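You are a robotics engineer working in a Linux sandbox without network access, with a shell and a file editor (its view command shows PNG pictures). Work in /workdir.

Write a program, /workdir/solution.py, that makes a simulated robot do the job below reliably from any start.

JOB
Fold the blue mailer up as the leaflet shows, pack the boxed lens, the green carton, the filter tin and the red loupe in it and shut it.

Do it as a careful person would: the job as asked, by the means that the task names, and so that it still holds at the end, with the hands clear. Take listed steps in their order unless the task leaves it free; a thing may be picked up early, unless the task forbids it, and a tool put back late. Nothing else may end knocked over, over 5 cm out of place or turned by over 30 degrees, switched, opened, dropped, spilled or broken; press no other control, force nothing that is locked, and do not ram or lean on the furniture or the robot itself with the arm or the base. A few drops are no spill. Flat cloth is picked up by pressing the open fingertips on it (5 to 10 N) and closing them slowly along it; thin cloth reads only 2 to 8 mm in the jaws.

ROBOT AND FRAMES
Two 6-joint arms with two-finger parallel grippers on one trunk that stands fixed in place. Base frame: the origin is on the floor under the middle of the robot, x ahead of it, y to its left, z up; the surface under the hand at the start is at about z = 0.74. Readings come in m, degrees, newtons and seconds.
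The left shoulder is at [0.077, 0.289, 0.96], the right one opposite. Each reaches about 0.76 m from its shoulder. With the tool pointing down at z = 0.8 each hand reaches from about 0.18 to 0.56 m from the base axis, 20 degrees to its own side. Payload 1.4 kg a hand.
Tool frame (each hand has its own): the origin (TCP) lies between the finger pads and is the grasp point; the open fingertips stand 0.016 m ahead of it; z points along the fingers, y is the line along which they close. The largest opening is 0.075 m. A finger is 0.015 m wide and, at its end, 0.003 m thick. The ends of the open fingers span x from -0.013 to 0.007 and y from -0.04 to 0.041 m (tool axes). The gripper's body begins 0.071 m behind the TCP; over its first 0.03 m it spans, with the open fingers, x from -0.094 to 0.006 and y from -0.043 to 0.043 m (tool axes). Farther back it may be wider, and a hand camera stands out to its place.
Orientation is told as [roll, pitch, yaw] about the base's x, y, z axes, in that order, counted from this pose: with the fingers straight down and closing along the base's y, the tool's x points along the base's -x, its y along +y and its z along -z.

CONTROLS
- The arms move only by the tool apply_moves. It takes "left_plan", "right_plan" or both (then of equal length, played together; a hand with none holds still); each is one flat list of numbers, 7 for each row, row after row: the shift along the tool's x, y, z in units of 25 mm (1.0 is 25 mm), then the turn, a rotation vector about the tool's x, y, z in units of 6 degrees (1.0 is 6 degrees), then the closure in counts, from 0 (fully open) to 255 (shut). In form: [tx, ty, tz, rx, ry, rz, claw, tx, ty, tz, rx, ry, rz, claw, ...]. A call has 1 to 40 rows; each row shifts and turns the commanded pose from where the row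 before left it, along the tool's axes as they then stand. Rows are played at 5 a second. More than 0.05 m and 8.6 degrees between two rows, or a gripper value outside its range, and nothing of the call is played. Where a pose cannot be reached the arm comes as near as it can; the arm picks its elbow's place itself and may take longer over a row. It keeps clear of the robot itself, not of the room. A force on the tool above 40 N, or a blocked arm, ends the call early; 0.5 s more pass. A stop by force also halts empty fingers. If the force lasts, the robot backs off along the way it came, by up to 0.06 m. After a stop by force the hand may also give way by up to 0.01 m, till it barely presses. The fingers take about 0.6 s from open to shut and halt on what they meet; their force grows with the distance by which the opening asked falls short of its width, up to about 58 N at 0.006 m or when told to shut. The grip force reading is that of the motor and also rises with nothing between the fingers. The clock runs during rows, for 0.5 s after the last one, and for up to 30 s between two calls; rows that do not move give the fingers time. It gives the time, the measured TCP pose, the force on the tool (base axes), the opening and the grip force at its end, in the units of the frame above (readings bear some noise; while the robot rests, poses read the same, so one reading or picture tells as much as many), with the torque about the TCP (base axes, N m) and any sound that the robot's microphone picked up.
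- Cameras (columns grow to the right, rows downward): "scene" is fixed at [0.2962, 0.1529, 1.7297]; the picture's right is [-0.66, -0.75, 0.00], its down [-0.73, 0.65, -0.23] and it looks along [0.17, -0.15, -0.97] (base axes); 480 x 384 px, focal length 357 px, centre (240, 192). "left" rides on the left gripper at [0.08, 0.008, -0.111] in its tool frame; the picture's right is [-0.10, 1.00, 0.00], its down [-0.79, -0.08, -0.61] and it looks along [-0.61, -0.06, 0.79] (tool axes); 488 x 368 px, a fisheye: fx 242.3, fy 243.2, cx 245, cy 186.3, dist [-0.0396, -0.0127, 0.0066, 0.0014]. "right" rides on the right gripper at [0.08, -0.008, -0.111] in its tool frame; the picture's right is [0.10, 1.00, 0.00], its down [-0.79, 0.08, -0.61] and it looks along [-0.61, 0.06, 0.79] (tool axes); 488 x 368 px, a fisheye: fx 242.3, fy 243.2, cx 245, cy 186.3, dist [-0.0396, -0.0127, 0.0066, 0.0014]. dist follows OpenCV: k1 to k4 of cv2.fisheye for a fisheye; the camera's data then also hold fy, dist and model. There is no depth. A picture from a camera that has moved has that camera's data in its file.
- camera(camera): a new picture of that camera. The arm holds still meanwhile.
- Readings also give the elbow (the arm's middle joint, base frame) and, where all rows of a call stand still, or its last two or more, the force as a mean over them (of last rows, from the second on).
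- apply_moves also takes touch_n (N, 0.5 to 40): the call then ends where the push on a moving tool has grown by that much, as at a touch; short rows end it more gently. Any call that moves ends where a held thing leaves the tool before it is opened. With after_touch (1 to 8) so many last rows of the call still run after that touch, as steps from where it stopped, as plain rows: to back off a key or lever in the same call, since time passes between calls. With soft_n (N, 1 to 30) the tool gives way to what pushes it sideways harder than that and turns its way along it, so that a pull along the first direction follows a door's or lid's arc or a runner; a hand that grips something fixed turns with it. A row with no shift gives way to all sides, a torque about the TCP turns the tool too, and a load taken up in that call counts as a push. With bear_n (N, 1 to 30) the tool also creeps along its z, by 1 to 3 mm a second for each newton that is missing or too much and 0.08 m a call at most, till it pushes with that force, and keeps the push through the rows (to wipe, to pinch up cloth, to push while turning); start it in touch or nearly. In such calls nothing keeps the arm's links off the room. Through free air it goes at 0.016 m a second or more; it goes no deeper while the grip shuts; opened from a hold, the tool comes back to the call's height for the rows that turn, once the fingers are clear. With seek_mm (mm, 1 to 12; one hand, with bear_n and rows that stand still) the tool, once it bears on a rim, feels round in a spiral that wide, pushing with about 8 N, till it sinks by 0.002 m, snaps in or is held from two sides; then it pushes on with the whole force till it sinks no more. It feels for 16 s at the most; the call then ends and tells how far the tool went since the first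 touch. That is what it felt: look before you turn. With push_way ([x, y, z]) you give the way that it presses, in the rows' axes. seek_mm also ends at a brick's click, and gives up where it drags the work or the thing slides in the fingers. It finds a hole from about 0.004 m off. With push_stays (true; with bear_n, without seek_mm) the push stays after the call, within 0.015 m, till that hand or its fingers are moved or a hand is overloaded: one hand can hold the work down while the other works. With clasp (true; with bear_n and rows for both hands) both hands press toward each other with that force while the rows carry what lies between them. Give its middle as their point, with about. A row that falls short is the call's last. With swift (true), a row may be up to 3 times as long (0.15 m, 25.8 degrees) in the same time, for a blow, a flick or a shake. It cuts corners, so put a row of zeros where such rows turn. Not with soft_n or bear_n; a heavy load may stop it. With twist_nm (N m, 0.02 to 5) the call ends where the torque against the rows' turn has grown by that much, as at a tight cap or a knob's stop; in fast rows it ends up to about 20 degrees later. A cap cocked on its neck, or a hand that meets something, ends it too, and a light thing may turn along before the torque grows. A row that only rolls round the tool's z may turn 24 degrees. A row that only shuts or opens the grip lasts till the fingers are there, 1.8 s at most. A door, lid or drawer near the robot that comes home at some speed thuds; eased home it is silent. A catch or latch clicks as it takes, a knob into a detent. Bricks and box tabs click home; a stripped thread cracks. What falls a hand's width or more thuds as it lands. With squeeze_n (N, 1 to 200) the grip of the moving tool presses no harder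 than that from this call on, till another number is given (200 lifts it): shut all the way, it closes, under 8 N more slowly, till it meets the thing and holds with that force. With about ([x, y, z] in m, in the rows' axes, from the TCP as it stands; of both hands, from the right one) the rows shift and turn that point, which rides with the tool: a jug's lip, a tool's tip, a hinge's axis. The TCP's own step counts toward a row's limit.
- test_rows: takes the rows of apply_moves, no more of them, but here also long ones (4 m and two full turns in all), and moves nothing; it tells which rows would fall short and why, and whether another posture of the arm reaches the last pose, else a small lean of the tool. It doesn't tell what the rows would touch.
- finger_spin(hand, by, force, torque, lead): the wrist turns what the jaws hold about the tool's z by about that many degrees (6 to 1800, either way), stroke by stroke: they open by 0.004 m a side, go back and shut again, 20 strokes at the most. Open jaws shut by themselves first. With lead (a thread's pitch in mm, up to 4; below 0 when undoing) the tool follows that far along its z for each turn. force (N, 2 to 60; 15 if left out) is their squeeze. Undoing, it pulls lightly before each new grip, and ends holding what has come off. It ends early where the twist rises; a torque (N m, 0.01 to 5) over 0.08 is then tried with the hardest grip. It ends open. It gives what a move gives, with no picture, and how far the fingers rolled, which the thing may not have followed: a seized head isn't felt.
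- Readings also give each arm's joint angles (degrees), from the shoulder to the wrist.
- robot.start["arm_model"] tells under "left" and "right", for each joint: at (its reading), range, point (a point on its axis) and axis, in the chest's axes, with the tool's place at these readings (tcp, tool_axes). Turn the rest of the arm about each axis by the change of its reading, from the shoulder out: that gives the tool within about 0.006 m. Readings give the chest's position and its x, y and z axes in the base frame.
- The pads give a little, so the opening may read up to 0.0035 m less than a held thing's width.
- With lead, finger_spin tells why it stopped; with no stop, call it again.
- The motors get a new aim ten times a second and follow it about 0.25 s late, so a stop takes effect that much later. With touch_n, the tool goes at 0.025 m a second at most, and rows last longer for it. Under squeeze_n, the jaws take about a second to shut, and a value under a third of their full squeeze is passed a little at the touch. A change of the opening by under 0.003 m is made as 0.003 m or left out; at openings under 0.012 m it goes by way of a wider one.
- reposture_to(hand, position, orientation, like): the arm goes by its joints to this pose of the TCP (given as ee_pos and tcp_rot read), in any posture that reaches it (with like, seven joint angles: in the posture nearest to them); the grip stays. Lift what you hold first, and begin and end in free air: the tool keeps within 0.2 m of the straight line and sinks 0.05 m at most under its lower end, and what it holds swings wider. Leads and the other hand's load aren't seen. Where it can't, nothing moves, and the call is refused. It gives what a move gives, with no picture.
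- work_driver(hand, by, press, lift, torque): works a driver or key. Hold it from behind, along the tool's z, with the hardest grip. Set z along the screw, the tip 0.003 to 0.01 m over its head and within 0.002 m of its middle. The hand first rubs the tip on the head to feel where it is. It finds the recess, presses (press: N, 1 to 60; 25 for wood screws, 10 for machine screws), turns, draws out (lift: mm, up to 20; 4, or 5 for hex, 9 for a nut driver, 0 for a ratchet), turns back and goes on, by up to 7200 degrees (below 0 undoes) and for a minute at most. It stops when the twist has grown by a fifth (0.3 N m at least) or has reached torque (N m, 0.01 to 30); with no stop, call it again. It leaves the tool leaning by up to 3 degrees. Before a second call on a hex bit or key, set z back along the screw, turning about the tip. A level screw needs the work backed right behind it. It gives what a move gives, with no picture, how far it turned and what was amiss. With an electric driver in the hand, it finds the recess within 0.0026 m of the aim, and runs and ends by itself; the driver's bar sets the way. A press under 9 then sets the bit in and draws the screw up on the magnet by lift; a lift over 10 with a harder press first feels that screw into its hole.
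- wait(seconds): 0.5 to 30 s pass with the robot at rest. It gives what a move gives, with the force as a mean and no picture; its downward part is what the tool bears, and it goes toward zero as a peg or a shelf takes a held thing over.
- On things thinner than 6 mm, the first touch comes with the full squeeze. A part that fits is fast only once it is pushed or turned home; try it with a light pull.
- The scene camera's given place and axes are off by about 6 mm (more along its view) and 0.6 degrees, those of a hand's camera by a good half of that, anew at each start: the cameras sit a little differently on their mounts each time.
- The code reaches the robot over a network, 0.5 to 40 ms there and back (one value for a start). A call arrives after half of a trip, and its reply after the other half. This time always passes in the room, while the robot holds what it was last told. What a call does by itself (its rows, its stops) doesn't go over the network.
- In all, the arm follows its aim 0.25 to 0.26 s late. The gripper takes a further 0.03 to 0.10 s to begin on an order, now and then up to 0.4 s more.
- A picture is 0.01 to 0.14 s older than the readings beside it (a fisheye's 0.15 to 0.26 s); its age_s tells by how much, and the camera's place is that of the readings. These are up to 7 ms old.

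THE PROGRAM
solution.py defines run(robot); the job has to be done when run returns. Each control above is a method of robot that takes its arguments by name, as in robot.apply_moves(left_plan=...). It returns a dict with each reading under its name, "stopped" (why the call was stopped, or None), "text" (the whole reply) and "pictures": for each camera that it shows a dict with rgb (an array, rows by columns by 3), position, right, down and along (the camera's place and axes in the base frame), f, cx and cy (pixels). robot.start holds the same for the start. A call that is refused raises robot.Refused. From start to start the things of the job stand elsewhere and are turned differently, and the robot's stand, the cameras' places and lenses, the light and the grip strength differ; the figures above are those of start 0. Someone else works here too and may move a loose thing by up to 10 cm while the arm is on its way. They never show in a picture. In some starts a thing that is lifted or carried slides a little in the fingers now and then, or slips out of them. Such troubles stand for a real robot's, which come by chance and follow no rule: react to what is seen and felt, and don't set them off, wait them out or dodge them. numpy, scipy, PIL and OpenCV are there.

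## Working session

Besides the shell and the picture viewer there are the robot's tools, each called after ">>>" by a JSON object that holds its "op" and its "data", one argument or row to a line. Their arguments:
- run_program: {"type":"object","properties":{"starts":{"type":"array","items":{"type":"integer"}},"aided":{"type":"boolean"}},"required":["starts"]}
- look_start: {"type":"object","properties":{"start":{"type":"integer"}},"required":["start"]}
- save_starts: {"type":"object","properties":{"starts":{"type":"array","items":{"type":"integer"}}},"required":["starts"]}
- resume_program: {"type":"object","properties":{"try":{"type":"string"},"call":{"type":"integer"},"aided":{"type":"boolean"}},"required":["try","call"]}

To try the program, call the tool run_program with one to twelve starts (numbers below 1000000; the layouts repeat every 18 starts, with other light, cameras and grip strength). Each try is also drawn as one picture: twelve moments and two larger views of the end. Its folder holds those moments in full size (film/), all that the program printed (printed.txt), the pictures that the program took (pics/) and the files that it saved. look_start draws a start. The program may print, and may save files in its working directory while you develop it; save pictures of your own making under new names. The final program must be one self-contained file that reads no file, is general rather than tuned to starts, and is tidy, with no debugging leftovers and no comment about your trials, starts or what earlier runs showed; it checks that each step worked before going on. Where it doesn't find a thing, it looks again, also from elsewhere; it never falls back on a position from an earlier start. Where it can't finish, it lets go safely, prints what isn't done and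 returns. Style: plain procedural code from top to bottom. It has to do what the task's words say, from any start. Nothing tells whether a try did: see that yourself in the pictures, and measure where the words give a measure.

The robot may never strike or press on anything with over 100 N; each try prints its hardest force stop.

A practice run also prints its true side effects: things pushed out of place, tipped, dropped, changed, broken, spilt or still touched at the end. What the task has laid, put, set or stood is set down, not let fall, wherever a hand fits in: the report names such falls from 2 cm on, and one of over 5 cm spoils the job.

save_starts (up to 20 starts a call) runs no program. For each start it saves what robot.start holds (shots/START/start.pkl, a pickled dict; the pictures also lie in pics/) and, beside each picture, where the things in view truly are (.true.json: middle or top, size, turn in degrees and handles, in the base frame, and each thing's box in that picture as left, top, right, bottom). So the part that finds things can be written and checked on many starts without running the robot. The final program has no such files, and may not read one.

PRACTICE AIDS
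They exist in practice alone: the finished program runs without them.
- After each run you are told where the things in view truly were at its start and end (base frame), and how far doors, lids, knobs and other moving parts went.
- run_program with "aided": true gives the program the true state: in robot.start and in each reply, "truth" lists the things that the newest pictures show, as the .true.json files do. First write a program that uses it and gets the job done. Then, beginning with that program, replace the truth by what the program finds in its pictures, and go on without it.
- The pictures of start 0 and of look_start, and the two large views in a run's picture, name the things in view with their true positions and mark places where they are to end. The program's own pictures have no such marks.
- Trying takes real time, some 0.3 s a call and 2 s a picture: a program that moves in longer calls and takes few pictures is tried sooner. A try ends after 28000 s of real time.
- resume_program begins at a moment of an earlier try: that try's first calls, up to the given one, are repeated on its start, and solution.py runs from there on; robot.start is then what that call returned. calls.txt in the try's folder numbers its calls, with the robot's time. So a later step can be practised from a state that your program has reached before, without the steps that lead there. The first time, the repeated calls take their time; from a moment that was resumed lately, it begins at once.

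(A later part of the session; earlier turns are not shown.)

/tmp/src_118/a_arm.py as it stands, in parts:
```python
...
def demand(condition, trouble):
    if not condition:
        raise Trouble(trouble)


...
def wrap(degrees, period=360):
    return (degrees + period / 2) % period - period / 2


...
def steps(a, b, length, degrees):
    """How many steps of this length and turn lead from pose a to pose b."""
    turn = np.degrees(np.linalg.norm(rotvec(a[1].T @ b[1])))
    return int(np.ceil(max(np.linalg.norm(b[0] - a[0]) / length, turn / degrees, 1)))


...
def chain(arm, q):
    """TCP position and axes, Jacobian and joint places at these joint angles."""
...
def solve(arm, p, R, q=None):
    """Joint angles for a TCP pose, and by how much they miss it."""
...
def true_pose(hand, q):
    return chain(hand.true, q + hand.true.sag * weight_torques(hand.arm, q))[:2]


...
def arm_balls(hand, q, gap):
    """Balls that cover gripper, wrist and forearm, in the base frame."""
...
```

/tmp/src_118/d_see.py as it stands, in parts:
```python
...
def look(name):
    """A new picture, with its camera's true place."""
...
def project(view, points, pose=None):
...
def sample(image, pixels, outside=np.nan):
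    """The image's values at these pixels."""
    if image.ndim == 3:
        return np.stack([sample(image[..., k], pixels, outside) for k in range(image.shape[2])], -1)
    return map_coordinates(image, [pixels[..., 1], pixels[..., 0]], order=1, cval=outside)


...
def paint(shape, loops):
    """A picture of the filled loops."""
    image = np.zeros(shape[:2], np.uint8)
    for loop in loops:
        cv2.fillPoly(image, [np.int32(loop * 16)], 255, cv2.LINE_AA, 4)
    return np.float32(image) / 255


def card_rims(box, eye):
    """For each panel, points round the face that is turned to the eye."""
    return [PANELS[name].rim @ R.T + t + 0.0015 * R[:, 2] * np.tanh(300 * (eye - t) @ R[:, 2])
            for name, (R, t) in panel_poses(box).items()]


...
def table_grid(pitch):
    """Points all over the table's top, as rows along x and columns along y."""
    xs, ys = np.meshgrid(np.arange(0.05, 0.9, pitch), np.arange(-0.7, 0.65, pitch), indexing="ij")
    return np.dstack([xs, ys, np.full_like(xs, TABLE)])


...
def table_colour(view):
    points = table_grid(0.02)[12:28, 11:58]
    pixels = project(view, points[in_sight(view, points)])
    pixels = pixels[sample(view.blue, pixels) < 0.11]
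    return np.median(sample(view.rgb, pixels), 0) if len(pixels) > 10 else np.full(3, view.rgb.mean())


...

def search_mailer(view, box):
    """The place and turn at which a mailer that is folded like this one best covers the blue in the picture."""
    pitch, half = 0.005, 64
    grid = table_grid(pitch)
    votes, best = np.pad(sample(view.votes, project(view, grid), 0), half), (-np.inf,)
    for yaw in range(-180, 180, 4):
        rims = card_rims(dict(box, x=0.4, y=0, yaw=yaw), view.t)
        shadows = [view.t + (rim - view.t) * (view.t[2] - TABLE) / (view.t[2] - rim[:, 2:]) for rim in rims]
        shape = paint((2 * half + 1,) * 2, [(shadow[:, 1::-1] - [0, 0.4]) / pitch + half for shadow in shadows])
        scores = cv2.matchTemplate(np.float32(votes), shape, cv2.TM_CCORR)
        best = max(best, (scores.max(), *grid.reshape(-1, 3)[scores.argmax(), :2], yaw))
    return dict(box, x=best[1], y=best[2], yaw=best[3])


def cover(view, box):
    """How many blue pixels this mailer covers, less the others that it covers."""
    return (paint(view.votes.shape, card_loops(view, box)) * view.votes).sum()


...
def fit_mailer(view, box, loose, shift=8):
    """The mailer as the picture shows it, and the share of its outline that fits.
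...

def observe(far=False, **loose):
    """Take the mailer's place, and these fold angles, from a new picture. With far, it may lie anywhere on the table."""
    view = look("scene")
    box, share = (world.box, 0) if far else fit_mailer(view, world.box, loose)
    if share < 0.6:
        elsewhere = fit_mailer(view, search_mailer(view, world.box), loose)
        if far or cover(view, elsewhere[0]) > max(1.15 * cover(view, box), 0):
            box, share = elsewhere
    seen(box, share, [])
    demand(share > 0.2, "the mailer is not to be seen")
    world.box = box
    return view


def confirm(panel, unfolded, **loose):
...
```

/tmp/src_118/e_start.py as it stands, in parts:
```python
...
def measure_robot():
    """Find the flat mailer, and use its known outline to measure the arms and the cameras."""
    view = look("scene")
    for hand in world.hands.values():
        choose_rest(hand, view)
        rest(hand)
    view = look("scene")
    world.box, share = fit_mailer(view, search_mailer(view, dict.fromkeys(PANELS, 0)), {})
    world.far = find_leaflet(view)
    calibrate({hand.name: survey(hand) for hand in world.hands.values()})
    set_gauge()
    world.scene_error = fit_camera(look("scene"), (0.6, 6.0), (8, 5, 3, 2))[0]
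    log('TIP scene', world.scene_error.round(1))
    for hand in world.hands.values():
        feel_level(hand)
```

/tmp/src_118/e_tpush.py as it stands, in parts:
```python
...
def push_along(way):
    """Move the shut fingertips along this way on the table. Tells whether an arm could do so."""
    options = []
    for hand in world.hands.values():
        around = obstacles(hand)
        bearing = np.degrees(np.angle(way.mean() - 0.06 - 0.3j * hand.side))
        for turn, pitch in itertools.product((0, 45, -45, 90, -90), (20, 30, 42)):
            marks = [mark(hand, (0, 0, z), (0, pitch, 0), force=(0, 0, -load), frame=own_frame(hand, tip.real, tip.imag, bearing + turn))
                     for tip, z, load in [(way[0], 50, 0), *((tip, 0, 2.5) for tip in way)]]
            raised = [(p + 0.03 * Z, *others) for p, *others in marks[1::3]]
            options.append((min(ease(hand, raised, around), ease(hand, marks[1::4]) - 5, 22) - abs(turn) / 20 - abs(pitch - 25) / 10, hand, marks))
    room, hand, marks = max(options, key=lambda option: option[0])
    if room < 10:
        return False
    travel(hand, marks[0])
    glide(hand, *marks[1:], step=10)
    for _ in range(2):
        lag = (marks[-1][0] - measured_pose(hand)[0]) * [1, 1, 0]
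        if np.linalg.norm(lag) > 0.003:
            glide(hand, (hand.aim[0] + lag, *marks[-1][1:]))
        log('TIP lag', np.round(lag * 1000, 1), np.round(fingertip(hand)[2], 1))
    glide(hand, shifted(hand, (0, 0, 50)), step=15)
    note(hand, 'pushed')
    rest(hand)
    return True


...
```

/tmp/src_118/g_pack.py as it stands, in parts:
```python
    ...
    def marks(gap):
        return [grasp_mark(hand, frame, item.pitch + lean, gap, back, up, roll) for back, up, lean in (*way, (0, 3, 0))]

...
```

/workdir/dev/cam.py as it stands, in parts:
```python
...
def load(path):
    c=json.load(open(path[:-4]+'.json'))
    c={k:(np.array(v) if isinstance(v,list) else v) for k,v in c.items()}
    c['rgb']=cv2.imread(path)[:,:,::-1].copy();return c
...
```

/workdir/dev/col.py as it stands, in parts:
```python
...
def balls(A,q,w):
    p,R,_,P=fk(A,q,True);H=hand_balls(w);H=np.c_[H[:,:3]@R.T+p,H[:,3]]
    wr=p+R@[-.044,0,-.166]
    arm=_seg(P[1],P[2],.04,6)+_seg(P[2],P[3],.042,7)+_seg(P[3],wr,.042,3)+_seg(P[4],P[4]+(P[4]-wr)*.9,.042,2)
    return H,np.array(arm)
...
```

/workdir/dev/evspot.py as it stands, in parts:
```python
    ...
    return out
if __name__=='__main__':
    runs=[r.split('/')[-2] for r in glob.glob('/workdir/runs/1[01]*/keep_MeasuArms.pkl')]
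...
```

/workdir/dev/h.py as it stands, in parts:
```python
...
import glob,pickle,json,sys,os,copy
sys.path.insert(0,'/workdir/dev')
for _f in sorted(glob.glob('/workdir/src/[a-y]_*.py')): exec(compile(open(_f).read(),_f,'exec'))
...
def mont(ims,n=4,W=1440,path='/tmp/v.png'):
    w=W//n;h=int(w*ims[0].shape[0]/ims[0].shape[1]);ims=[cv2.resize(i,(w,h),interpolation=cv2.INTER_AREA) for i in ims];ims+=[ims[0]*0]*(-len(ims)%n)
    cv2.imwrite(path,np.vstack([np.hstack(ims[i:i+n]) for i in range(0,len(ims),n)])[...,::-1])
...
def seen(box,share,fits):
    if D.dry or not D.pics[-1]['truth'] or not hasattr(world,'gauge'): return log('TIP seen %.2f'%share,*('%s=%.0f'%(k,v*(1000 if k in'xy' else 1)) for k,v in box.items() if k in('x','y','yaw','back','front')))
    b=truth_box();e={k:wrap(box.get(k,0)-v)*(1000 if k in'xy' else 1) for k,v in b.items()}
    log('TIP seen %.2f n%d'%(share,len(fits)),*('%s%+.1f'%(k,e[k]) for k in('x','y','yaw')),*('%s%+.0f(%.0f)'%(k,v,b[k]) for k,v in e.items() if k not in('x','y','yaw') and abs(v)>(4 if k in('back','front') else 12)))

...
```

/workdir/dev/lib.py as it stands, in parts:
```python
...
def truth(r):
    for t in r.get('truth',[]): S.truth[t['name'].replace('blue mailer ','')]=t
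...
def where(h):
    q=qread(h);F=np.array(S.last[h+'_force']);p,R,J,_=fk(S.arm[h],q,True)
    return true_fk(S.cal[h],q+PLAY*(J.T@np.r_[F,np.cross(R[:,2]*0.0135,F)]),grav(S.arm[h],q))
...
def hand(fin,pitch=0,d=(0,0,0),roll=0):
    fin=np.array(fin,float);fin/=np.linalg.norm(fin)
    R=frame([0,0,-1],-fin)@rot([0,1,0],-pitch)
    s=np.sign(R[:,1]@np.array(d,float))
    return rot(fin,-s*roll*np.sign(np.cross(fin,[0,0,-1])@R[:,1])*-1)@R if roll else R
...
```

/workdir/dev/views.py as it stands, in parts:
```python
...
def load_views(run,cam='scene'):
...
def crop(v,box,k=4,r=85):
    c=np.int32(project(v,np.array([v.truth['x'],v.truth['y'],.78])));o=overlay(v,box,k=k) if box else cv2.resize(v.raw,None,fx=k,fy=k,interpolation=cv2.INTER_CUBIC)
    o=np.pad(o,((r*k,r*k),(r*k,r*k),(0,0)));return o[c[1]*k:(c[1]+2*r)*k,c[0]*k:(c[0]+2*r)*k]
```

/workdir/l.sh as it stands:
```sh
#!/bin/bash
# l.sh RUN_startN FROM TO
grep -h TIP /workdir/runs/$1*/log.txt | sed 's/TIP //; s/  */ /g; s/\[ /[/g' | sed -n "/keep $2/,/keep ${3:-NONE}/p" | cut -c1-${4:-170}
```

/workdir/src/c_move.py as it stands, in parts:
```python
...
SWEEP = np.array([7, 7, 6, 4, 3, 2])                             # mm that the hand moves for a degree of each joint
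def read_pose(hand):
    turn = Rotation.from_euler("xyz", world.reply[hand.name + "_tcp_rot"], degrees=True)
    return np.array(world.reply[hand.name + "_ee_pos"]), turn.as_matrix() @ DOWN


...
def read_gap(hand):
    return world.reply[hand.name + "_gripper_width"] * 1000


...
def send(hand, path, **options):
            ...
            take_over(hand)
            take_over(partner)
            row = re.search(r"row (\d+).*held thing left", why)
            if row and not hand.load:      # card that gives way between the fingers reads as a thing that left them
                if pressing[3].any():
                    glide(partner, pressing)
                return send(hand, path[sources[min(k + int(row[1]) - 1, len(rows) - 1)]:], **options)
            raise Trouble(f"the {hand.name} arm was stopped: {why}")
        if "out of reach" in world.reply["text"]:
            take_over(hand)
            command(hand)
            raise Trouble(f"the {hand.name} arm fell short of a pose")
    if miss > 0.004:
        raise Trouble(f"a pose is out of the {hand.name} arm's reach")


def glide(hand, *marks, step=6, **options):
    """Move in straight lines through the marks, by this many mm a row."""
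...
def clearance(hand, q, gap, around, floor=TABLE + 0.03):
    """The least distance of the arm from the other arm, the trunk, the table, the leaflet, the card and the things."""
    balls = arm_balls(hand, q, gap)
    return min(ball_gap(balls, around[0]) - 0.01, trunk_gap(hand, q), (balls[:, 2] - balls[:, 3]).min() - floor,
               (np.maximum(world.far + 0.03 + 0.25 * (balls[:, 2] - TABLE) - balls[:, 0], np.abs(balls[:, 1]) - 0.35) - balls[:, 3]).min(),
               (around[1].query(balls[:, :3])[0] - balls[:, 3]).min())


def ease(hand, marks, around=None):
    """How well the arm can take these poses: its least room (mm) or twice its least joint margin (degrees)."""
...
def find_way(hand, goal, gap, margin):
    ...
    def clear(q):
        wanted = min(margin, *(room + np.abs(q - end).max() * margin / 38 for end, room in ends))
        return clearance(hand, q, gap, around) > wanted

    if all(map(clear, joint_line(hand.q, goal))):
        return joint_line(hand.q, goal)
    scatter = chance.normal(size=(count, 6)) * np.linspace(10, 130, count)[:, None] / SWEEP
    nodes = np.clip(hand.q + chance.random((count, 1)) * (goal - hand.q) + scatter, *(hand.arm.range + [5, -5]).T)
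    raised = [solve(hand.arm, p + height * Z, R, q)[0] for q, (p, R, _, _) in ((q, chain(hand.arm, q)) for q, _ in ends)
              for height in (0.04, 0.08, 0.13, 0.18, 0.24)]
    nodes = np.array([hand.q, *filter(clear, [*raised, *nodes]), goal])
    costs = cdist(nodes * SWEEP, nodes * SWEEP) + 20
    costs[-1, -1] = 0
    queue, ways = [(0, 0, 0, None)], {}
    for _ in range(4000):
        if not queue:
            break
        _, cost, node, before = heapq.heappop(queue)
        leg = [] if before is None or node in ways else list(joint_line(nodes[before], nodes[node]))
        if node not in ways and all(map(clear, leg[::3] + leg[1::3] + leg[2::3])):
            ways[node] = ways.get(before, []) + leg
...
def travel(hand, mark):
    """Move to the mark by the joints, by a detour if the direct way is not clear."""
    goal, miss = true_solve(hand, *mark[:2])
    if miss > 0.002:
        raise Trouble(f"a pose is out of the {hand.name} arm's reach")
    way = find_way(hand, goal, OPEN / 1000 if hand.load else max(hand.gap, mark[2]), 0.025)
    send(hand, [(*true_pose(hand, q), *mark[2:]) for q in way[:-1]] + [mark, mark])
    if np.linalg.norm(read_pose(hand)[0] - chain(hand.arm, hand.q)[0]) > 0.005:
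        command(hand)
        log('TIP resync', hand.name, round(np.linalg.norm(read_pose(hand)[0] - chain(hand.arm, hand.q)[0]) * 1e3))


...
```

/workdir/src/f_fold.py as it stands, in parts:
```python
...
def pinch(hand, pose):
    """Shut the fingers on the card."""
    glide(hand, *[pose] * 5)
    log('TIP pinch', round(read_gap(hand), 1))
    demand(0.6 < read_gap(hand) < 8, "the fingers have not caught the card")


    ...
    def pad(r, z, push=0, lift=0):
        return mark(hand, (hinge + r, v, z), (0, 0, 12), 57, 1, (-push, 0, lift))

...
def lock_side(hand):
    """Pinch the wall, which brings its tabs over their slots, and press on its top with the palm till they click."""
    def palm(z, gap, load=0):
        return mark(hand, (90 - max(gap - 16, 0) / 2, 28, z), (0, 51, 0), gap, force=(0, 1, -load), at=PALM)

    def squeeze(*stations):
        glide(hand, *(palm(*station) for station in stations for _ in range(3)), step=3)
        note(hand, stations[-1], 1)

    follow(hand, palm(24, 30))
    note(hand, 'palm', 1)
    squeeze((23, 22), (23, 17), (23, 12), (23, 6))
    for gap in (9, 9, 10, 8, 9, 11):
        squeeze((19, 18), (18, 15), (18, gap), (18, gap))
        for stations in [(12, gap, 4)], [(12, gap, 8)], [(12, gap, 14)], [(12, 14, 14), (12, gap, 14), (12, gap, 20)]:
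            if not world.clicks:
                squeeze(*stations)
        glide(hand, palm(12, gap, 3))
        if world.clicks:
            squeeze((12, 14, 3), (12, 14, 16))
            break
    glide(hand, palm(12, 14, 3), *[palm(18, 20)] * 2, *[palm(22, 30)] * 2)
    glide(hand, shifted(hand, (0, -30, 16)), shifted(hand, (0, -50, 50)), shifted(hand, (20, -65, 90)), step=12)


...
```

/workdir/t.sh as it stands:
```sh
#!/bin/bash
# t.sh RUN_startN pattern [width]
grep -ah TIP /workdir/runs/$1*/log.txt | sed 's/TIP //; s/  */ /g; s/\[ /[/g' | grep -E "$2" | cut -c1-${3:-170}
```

```bash
cd /workdir && python3 - <<'E'
import sys;sys.path.insert(0,'/workdir/dev');from ed import *
f='src/c_move.py'
sub(f,"""    raised = [solve(hand.arm, p + height * Z, R, q)[0] for q, (p, R, _, _) in ((q, chain(hand.arm, q)) for q, _ in ends)
              for height in (0.04, 0.08, 0.13, 0.18, 0.24)]
    nodes = np.array([hand.q, *filter(clear, [*raised, *nodes]), goal])
    costs = cdist(nodes * SWEEP, nodes * SWEEP) + 20
""","""    shifts = [far * Z for far in (0.04, 0.08, 0.13, 0.18, 0.24)] + [far * hand.side * Y for far in (0.08, 0.14, 0.2)]
    beside = [solve(hand.arm, p + shift, R, q)[0] for q, (p, R, _, _) in ((q, chain(hand.arm, q)) for q, _ in ends) for shift in shifts]
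    nodes = np.array([hand.q, *filter(clear, [*beside, *nodes]), goal])
    costs = cdist(nodes * SWEEP, nodes * SWEEP) + 20
    if hand.load:       # carry things low
        costs += [5000 * max(true_pose(hand, q)[0][2] - TABLE - 0.12, 0) for q in nodes]
""")
sub(f,"""    balls = arm_balls(hand, q, gap)
    return min(ball_gap""","""    balls = arm_balls(hand, q, gap)
    held = np.vstack([balls, [*true_pose(hand, q)[0], 0.03]]) if hand.load else balls
    return min(ball_gap""")
sub(f,"(around[1].query(balls[:, :3])[0] - balls[:, 3]).min())","(around[1].query(held[:, :3])[0] - held[:, 3]).min())")
E
./l.sh 118_start53 CreasLeftSide | cut -c1-200 | head -40; ./t.sh 118_start53 "seen" | tail -14 | head -8
```

```text
== keep CreasLeftSide call 577 outerL=46
pinch 2.2
581 r lid [69 62 102] F [3 0 14] g2 o1 X=423 Y=3
592 l raised [93 -8 75] F [1 1 0] g55 o15 outerL=90 topL=10
593 l (92, 73) [87 -10 72] F [7 -1 3] g54 o13 bearL=92 topL=24 innerL=7
594 l (89, 73) [83 -10 69] F [6 1 3] g54 o14 topL=43
595 l (83, 69) [79 -10 62] F [5 -1 7] g51 o13 topL=82
596 l (78, 61) [72 -10 55] F [2 0 7] g45 o14 topL=99 innerL=13
597 l (75, 65) [71 -9 62] F [0 1 1] g42 o13 bearL=89 outerL=88 topL=90 innerL=6
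598 l (60, 63) [57 -12 62] F [0 0 1] g45 o14 outerL=90 topL=87
599 l (56, 48) [51 -19 43] F [0 0 3] g45 o13 topL=99 innerL=19
600 l (58, 38) [59 -20 27] F [-1 0 3] g40 o13 innerL=44
601 l (62, 28) [61 -7 21] F [0 -3 0] g36 o14 innerL=47
602 l (67, 24) [67 12 24] F [1 -3 0] g31 o13 innerL=52 yaw=-95
603 l palm [96 27 23] F [-2 -2 1] g31 o13 fearL=91
604 l (23, 6) [97 29 24] F [3 -5 5] g16 o14 topL=76 innerL=93 X=425
ODD 605 stopped in row 10 (left hand): the held thing left the tool; the commanded pose is now the measured one
607 l (18, 9) [94 30 19] F [1 -1 1] g9 o11 topL=72 innerL=108
608 l (12, 9, 4) [94 30 18] F [2 -6 10] g9 o12 
609 l (12, 9, 8) [94 31 18] F [1 -3 12] g9 o11 
610 l (12, 9, 14) [94 32 18] F [1 -5 18] g9 o12 
611 l (12, 9, 20) [94 29 12] F [2 -2 21] g10 o11 topL=91 innerL=90 heard: click, click click, click
613 l (12, 14, 16) [95 30 12] F [0 -2 18] g14 o12 
seen 0.13 n0 x-175.7 y+375.5 yaw+87.9
retry LockLeftSide call 620: the mailer is not to be seen | demand:31 < demand:10 < observe:224 < observe:13 < close_side:384 < in_the_middle:38 l:[352. -127. 170.] g30 r
seen 0.00 n0 x-176.9 y+380.5 yaw+88.1
seen 0.14 n0 x-175.1 y+368.1 yaw+86.8
retry LockLeftSide call 624: the mailer is not to be seen | demand:31 < demand:10 < observe:224 < observe:13 < close_side:384 < in_the_middle:38 l:[353. -127. 171.] g48 r
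seen 0.13 n0 x-177.3 y+374.8 yaw+86.8
seen 0.13 n0 x-176.0 y+368.9 yaw+86.7
retry LockLeftSide call 628: the mailer is not to be seen | demand:31 < demand:10 < observe:224 < observe:13 < close_side:384 < in_the_middle:38 l:[353. -126. 171.] g66 r
seen 0.13 n0 x-176.3 y+375.0 yaw+86.7
FAIL LockLeftSide
seen 0.13 n0 x-119.9 y+440.1 yaw+137.3 front+5(85) outerR-34(90) topR-18(70) innerR-54(109)
seen 0.65 n0 x-3.2 y+0.6 yaw-0.6
seen 0.87 n0 x-0.9 y-0.3 yaw-0.5
seen 0.90 n0 x-0.6 y-0.3 yaw-0.2
seen 0.86 n0 x+0.1 y-0.4 yaw-0.1
seen 0.13 n0 x-175.7 y+375.5 yaw+87.9
retry LockLeftSide call 620: the mailer is not to be seen | demand:31 < demand:10 < observe:224 < observe:13 < close_side:384 < in_the_middle:38 l:[352. -127. 170.] g30 r
seen 0.00 n0 x-176.9 y+380.5 yaw+88.1
```

```bash
cd /workdir && for s in 43 47 49 50; do grep -a -B7 "fell short" runs/118_start$s/log.txt | grep -av retry | tail -5 | sed 's/TIP //; s/  */ /g' | cut -c1-230; done; for s in 36 41 53; do echo "# $s"; grep -a -B5 "retry Lock.*limit" runs/118_start$s/log.txt | grep -av "retry\|ODD" | sed 's/TIP //; s/  */ /g' | cut -c1-130; done
```

```text
520 r (12, 9, 4) [93 33 22] F [ 2 -3 11] g8 o10 
521 r (12, 9, 8) [92 33 22] F [ 1 -3 14] g8 o9 
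522 r (12, 9, 14) [90 33 21] F [ 1 -5 19] g9 o10 
523 r (12, 9, 20) [91 27 11] F [-2 -2 23] g9 o10 topR=92 innerR=88 click, click heard: click, click
ODD 525 right hand out of reach, approached as far as the arm can: row 1 (row 1: the arm can't take that pose from this posture; short by 0.0 m and 3.0 degrees)
477 r (23, 6) [94 33 29] F [-1 0 1] g9 o12 outerR=90 topR=69 innerR=111
478 r (18, 9) [95 32 19] F [1 0 1] g9 o10 innerR=110
479 r (12, 9, 4) [95 32 17] F [ 1 -3 7] g9 o11 topR=79 innerR=102
480 r (12, 9, 8) [94 33 15] F [ 1 -1 8] g10 o11 heard: click, click click, click
ODD 482 right hand out of reach, approached as far as the arm can: row 1 (row 1: the arm can't take that pose from this posture; short by 0.0 m and 4.0 degrees)
606 l palm [100 25 21] F [ 0 -2 1] g30 o11 innerL=55 yaw=-90
ODD 607 stopped in row 8 (left hand): the held thing left the tool; the commanded pose is now the measured one
609 l (23, 6) [100 27 22] F [ 0 -1 -1] g9 o15 fearL=90 bearL=90 topL=81 innerL=100 X=393 heard: click, click click, click
610 l (18, 9) [100 29 18] F [ 1 -1 3] g9 o16 
ODD 612 left hand out of reach, approached as far as the arm can: row 1 (row 1: the arm can't take that pose from this posture; short by 0.0 m and 3.0 degrees)
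ODD 575 stopped in row 6 (left hand): the held thing left the tool; the commanded pose is now the measured one
577 l (23, 6) [95 29 24] F [ 2 -3 0] g9 o14 fearL=90 topL=70 innerL=110 X=409
578 l (18, 9) [95 32 20] F [0 0 0] g11 o14 topL=79 innerL=100
579 l (12, 9, 4) [94 32 20] F [ 1 -2 6] g9 o14 topL=80 click, click heard: click, click
ODD 581 left hand out of reach, approached as far as the arm can: row 1 (row 1: the arm can't take that pose from this posture; short by 0.0 m and 3.0 degrees)
# 36
604 l (18, 9) [96 32 21] F [1 0 2] g9 o11 
605 l (12, 9, 4) [95 34 22] F [ 3 -3 13] g9 o10 
606 l (12, 9, 8) [95 33 21] F [ 3 -5 16] g9 o11 
607 l (12, 9, 14) [94 34 22] F [ 3 -4 20] g9 o10 
--
635 l (18, 9) [94 31 20] F [1 0 2] g9 o9 topL=78 innerL=103 tilt=0
636 l (12, 9, 4) [96 31 19] F [ 4 -5 10] g9 o9 
637 l (12, 9, 8) [93 32 20] F [ 1 -3 13] g9 o9 
638 l (12, 9, 14) [95 32 19] F [ 3 -5 18] g9 o8 
# 41
588 l (18, 9) [100 29 19] F [ 4 -3 3] g9 o10 lid=3 topL=73 innerL=107
589 l (12, 9, 4) [100 30 20] F [ 4 -5 12] g9 o11 
590 l (12, 9, 8) [100 29 19] F [ 5 -7 17] g9 o12 
591 l (12, 9, 14) [101 30 19] F [ 6 -8 22] g9 o11 
# 53
443 r (18, 9) [91 32 24] F [ 1 -4 5] g10 o10 topR=70 innerR=109
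444 r (12, 9, 4) [91 33 23] F [ 1 -5 10] g10 o9 
445 r (12, 9, 8) [90 34 21] F [ 0 -4 11] g10 o9 
446 r (12, 9, 14) [91 35 18] F [ 0 -2 12] g10 o9 
```

```bash
cd /workdir && python3 - <<'E'
import sys;sys.path.insert(0,'/workdir/dev');from ed import *
f='src/c_move.py'
sub(f,"""        if "out of reach" in world.reply["text"]:
""","""        shortfalls = re.findall(r"short by ([\\d.]+) m and ([\\d.]+) degrees", world.reply["text"])
        if "out of reach" in world.reply["text"] and (not shortfalls or (np.float64(shortfalls) > [0.002, 6]).any()):
""")
sub(f,"    if np.linalg.norm(read_pose(hand)[0] - chain(hand.arm, hand.q)[0]) > 0.005:","    if steps(read_pose(hand), chain(hand.arm, hand.q), 0.005, 2) > 1:")
f='src/f_fold.py'
sub(f,"""    glide(hand, *[pose] * 5)
""","""    glide(hand, *[pose] * 5)
    if read_gap(hand) > 8:
        glide(hand, *[pose] * 3)
""")
sub(f,"""        for stations in [(12, gap, 4)], [(12, gap, 8)], [(12, gap, 14)], [(12, 14, 14), (12, gap, 14), (12, gap, 20)]:
            if not world.clicks:
                squeeze(*stations)
""","""        for opening, load in (gap, 4), (gap, 7), (14, 7), (gap, 7), (gap, 11), (14, 10), (gap, 10), (gap, 15), (gap, 19):
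            if not world.clicks:
                squeeze((12, opening, load))
""")
f='src/e_tpush.py'
sub(f,"""        if np.linalg.norm(lag) > 0.003:
            glide(hand, (hand.aim[0] + lag, *marks[-1][1:]))
""","""        farther = (hand.aim[0] + lag, *marks[-1][1:])
        if np.linalg.norm(lag) > 0.003 and ease(hand, [farther]) > 0:
            glide(hand, farther)
""")
fun('src/d_see.py','search_mailer','''def search_mailer(view, box, reach=1.0, turn=180):
    """The place and turn, this near to its own, at which a mailer that is folded like this one best covers the blue."""
    pitch, half = 0.005, 64
    grid = table_grid(pitch)
    votes, best = np.pad(sample(view.votes, project(view, grid), 0), half), (-np.inf,)
    near = np.hypot(grid[..., 0] - box["x"], grid[..., 1] - box["y"]) < reach
    for yaw in wrap(box["yaw"] + np.arange(-turn, turn, 4)):
        rims = card_rims(dict(box, x=0.4, y=0, yaw=yaw), view.t)
        shadows = [view.t + (rim - view.t) * (view.t[2] - TABLE) / (view.t[2] - rim[:, 2:]) for rim in rims]
        shape = paint((2 * half + 1,) * 2, [(shadow[:, 1::-1] - [0, 0.4]) / pitch + half for shadow in shadows])
        scores = np.where(near, cv2.matchTemplate(np.float32(votes), shape, cv2.TM_CCORR), -np.inf)
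        best = max(best, (scores.max(), *grid.reshape(-1, 3)[scores.argmax(), :2], yaw))
    return dict(box, x=best[1], y=best[2], yaw=best[3])
''')
fun('src/d_see.py','observe','''def observe(far=False, **loose):
    """Take the mailer's place, and these fold angles, from a new picture. With far, it may lie anywhere on the table."""
    view = look("scene")
    box, share = (world.box, 0) if far else fit_mailer(view, world.box, loose)
    for reach, turn in [(1.0, 180)] if far else [(0.12, 48), (0.3, 88)]:
        if share < (0.6 if reach < 0.2 else 0.25):
            elsewhere = fit_mailer(view, search_mailer(view, world.box, reach, turn), loose)
            if elsewhere[1] > share and (far or cover(view, elsewhere[0]) > max(1.15 * cover(view, box), 0)):
                box, share = elsewhere
    seen(box, share, [])
    demand(share > 0.2, "the mailer is not to be seen")
    world.box = box
    return view
''')
sub('src/e_start.py',"search_mailer(view, dict.fromkeys(PANELS, 0))","search_mailer(view, dict.fromkeys([*PANELS, \"x\", \"y\", \"yaw\"], 0))")
E
cat > /tmp/a.py <<'E'
exec(open('/workdir/dev/views.py').read())
v=[v for v in load_views('118_start53','scene') if v.n>614][0];b,s=fit_mailer(v,v.prior,{});print(s,{k:round(b[k]-v.truth[k],3) for k in('x','y','yaw')})
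mont([cv2.resize(v.raw,(600,480))[:,:480],crop(v,b,4,60)],2,900)
E
python3 /tmp/a.py
```

```text
0.4542857142857143 {'x': np.float64(-0.006), 'y': np.float64(0.0), 'yaw': np.float64(0.391)}
```

View /tmp/v.png

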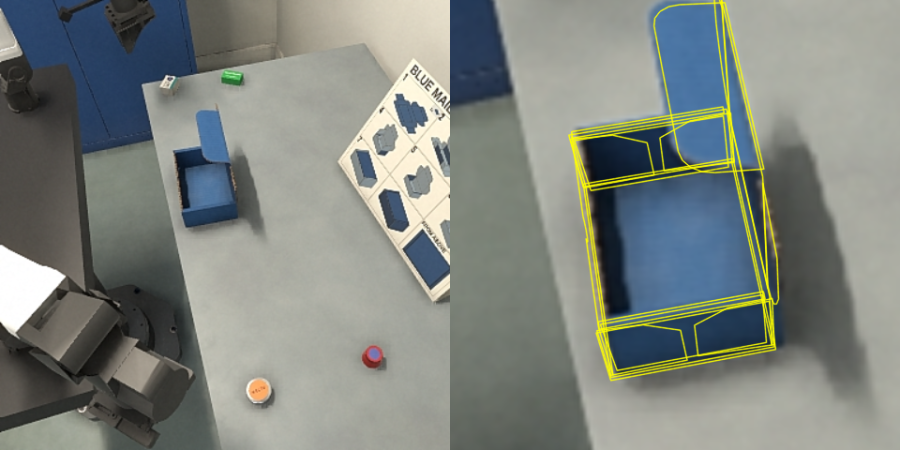

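```bash
cd /workdir && cat > /tmp/ev.py <<'E'
exec(open('/workdir/dev/views.py').read())
import time
if not os.path.exists('/tmp/V118.pkl'):
    V=[]
    for s in(36,39,41,43,45,47,48,49,50,51,52,53):
        W=[v for v in load_views(f'118_start{s}','scene') if v.truth and v.tag[:4] in('Lock','Pack') or v.tag in('FoldLidWings','CreasLeftSide')]
        W=list({v.tag:v for v in W if v.truth}.values())
        for v in W: v.s=s;del v.raw
        V+=W
    pickle.dump(V,open('/tmp/V118.pkl','wb'))
V=pickle.load(open('/tmp/V118.pkl','rb'))
def ev(name,loose,prep=None,fix={}):
    E=[]
    for v in V:
        if v.tag in('LockRightSide','CreasLeftSide'): continue
        v=copy.copy(v);prep and prep(v)
        b,s=fit_mailer(v,{**v.prior,**fix},loose);E.append([(b['x']-v.truth['x'])*1e3,(b['y']-v.truth['y'])*1e3,wrap(b['yaw']-v.truth['yaw']),s,v.s])
    E=np.array(E);print(name,'mean',E[:,:3].mean(0).round(1),'rms',np.sqrt((E[:,:3]**2).mean(0)).round(1),'max',np.abs(E[:,:3]).max(0).round(1),'share',np.percentile(E[:,3],[0,10,50]).round(2),'x:',[round(E[E[:,4]==s,0].mean(),1) for s in np.unique(E[:,4])].__str__().replace('np.float64','').replace('(','').replace(')',''),flush=True)
def dark(v):
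    l=v.rgb.mean(2)/table_colour(v).mean();v.blue=v.blue+.3*np.clip(1-l/.5,0,1)
if __name__=='__main__':
    print(np.mean([[v.truth.get(k,np.nan) for k in('back','lid','tuck')] for v in V if v.tag[:4]=='Pack'],0),np.nanmean([[v.truth.get(k,np.nan) for k in('back','lid','tuck')] for v in V if v.tag=='LockLeftSide'],0))
    ev('now',{});ev('lid',dict(lid=2,tuck=6));ev('dark',{},dark);ev('dark lid',dict(lid=2,tuck=6),dark)
E
time python3 /tmp/ev.py
```

```text
[89.856 -0.568 79.332] [89.342  0.567 80.242]
now mean [ 2.1 -0.5 -0.1] rms [4.3 1.5 0.6] max [10.1  4.   1.7] share [0.35 0.62 0.72] x: [1.2, -0.0, 4.6, -0.2, 6.0, 0.9, 0.1, 2.5, 0.4, 3.6, 5.8, -6.3]
lid mean [ 2.7 -0.4 -0.1] rms [4.4 1.3 0.5] max [10.6  3.4  1.1] share [0.66 0.73 0.8 ] x: [0.4, -0.2, 4.6, -0.5, 5.8, 3.2, -0.1, 9.7, -0.5, 4.1, 7.0, -0.0]
dark mean [ 2.1 -0.4 -0.1] rms [4.  1.9 0.7] max [10.2  4.4  1.9] share [0.41 0.58 0.71] x: [1.0, -0.2, 4.0, -0.2, 6.1, 2.5, -0.2, 3.0, 0.4, 3.1, 5.6, -5.7]
dark lid mean [ 2.5 -0.4 -0.1] rms [4.2 1.7 0.6] max [10.4  4.3  1.1] share [0.51 0.68 0.8 ] x: [0.3, -0.3, 3.9, -0.5, 7.4, 3.0, -0.2, 9.1, -0.5, 3.3, 6.2, -0.3]
real	1m10.930s
user	1m8.670s
sys	0m1.920s
```

```bash
cd /workdir && cat > /tmp/a.py <<'E'
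exec(open('/workdir/dev/views.py').read())
V=pickle.load(open('/tmp/V118.pkl','rb'));ims=[[],[]]
for s,tag in((45,'PackTin'),(52,'PackTin'),(49,'FoldLidWings'),(41,'PackLens')):
    v=[v for v in V if v.s==s and v.tag==tag][0];v.raw=np.uint8(v.rgb);b,sh=fit_mailer(v,v.prior,dict(lid=2,tuck=6))
    print(s,v.t.round(2),round((b['x']-v.truth['x'])*1e3),{k:(round(b[k]),round(v.truth[k])) for k in('back','lid','tuck','front')})
    ims[0].append(crop(v,b,5,45));ims[1].append(crop(v,{**v.prior,**v.truth},5,45))
mont(ims[0]+ims[1],4,1440)
E
python3 /tmp/a.py
```

```text
45 [ 0.24 -0.22  1.77] 9 {'back': (93, 89), 'lid': (-3, -1), 'tuck': (82, 74), 'front': (90, 90)}
52 [0.28 0.26 1.81] 8 {'back': (92, 90), 'lid': (-3, -1), 'tuck': (81, 74), 'front': (90, 90)}
49 [ 0.24 -0.1   1.82] 11 {'back': (90, 90), 'lid': (5, 1), 'tuck': (85, 73), 'front': (90, 90)}
41 [ 0.31 -0.01  1.87] 5 {'back': (90, 90), 'lid': (0, -1), 'tuck': (87, 84), 'front': (90, 91)}
```

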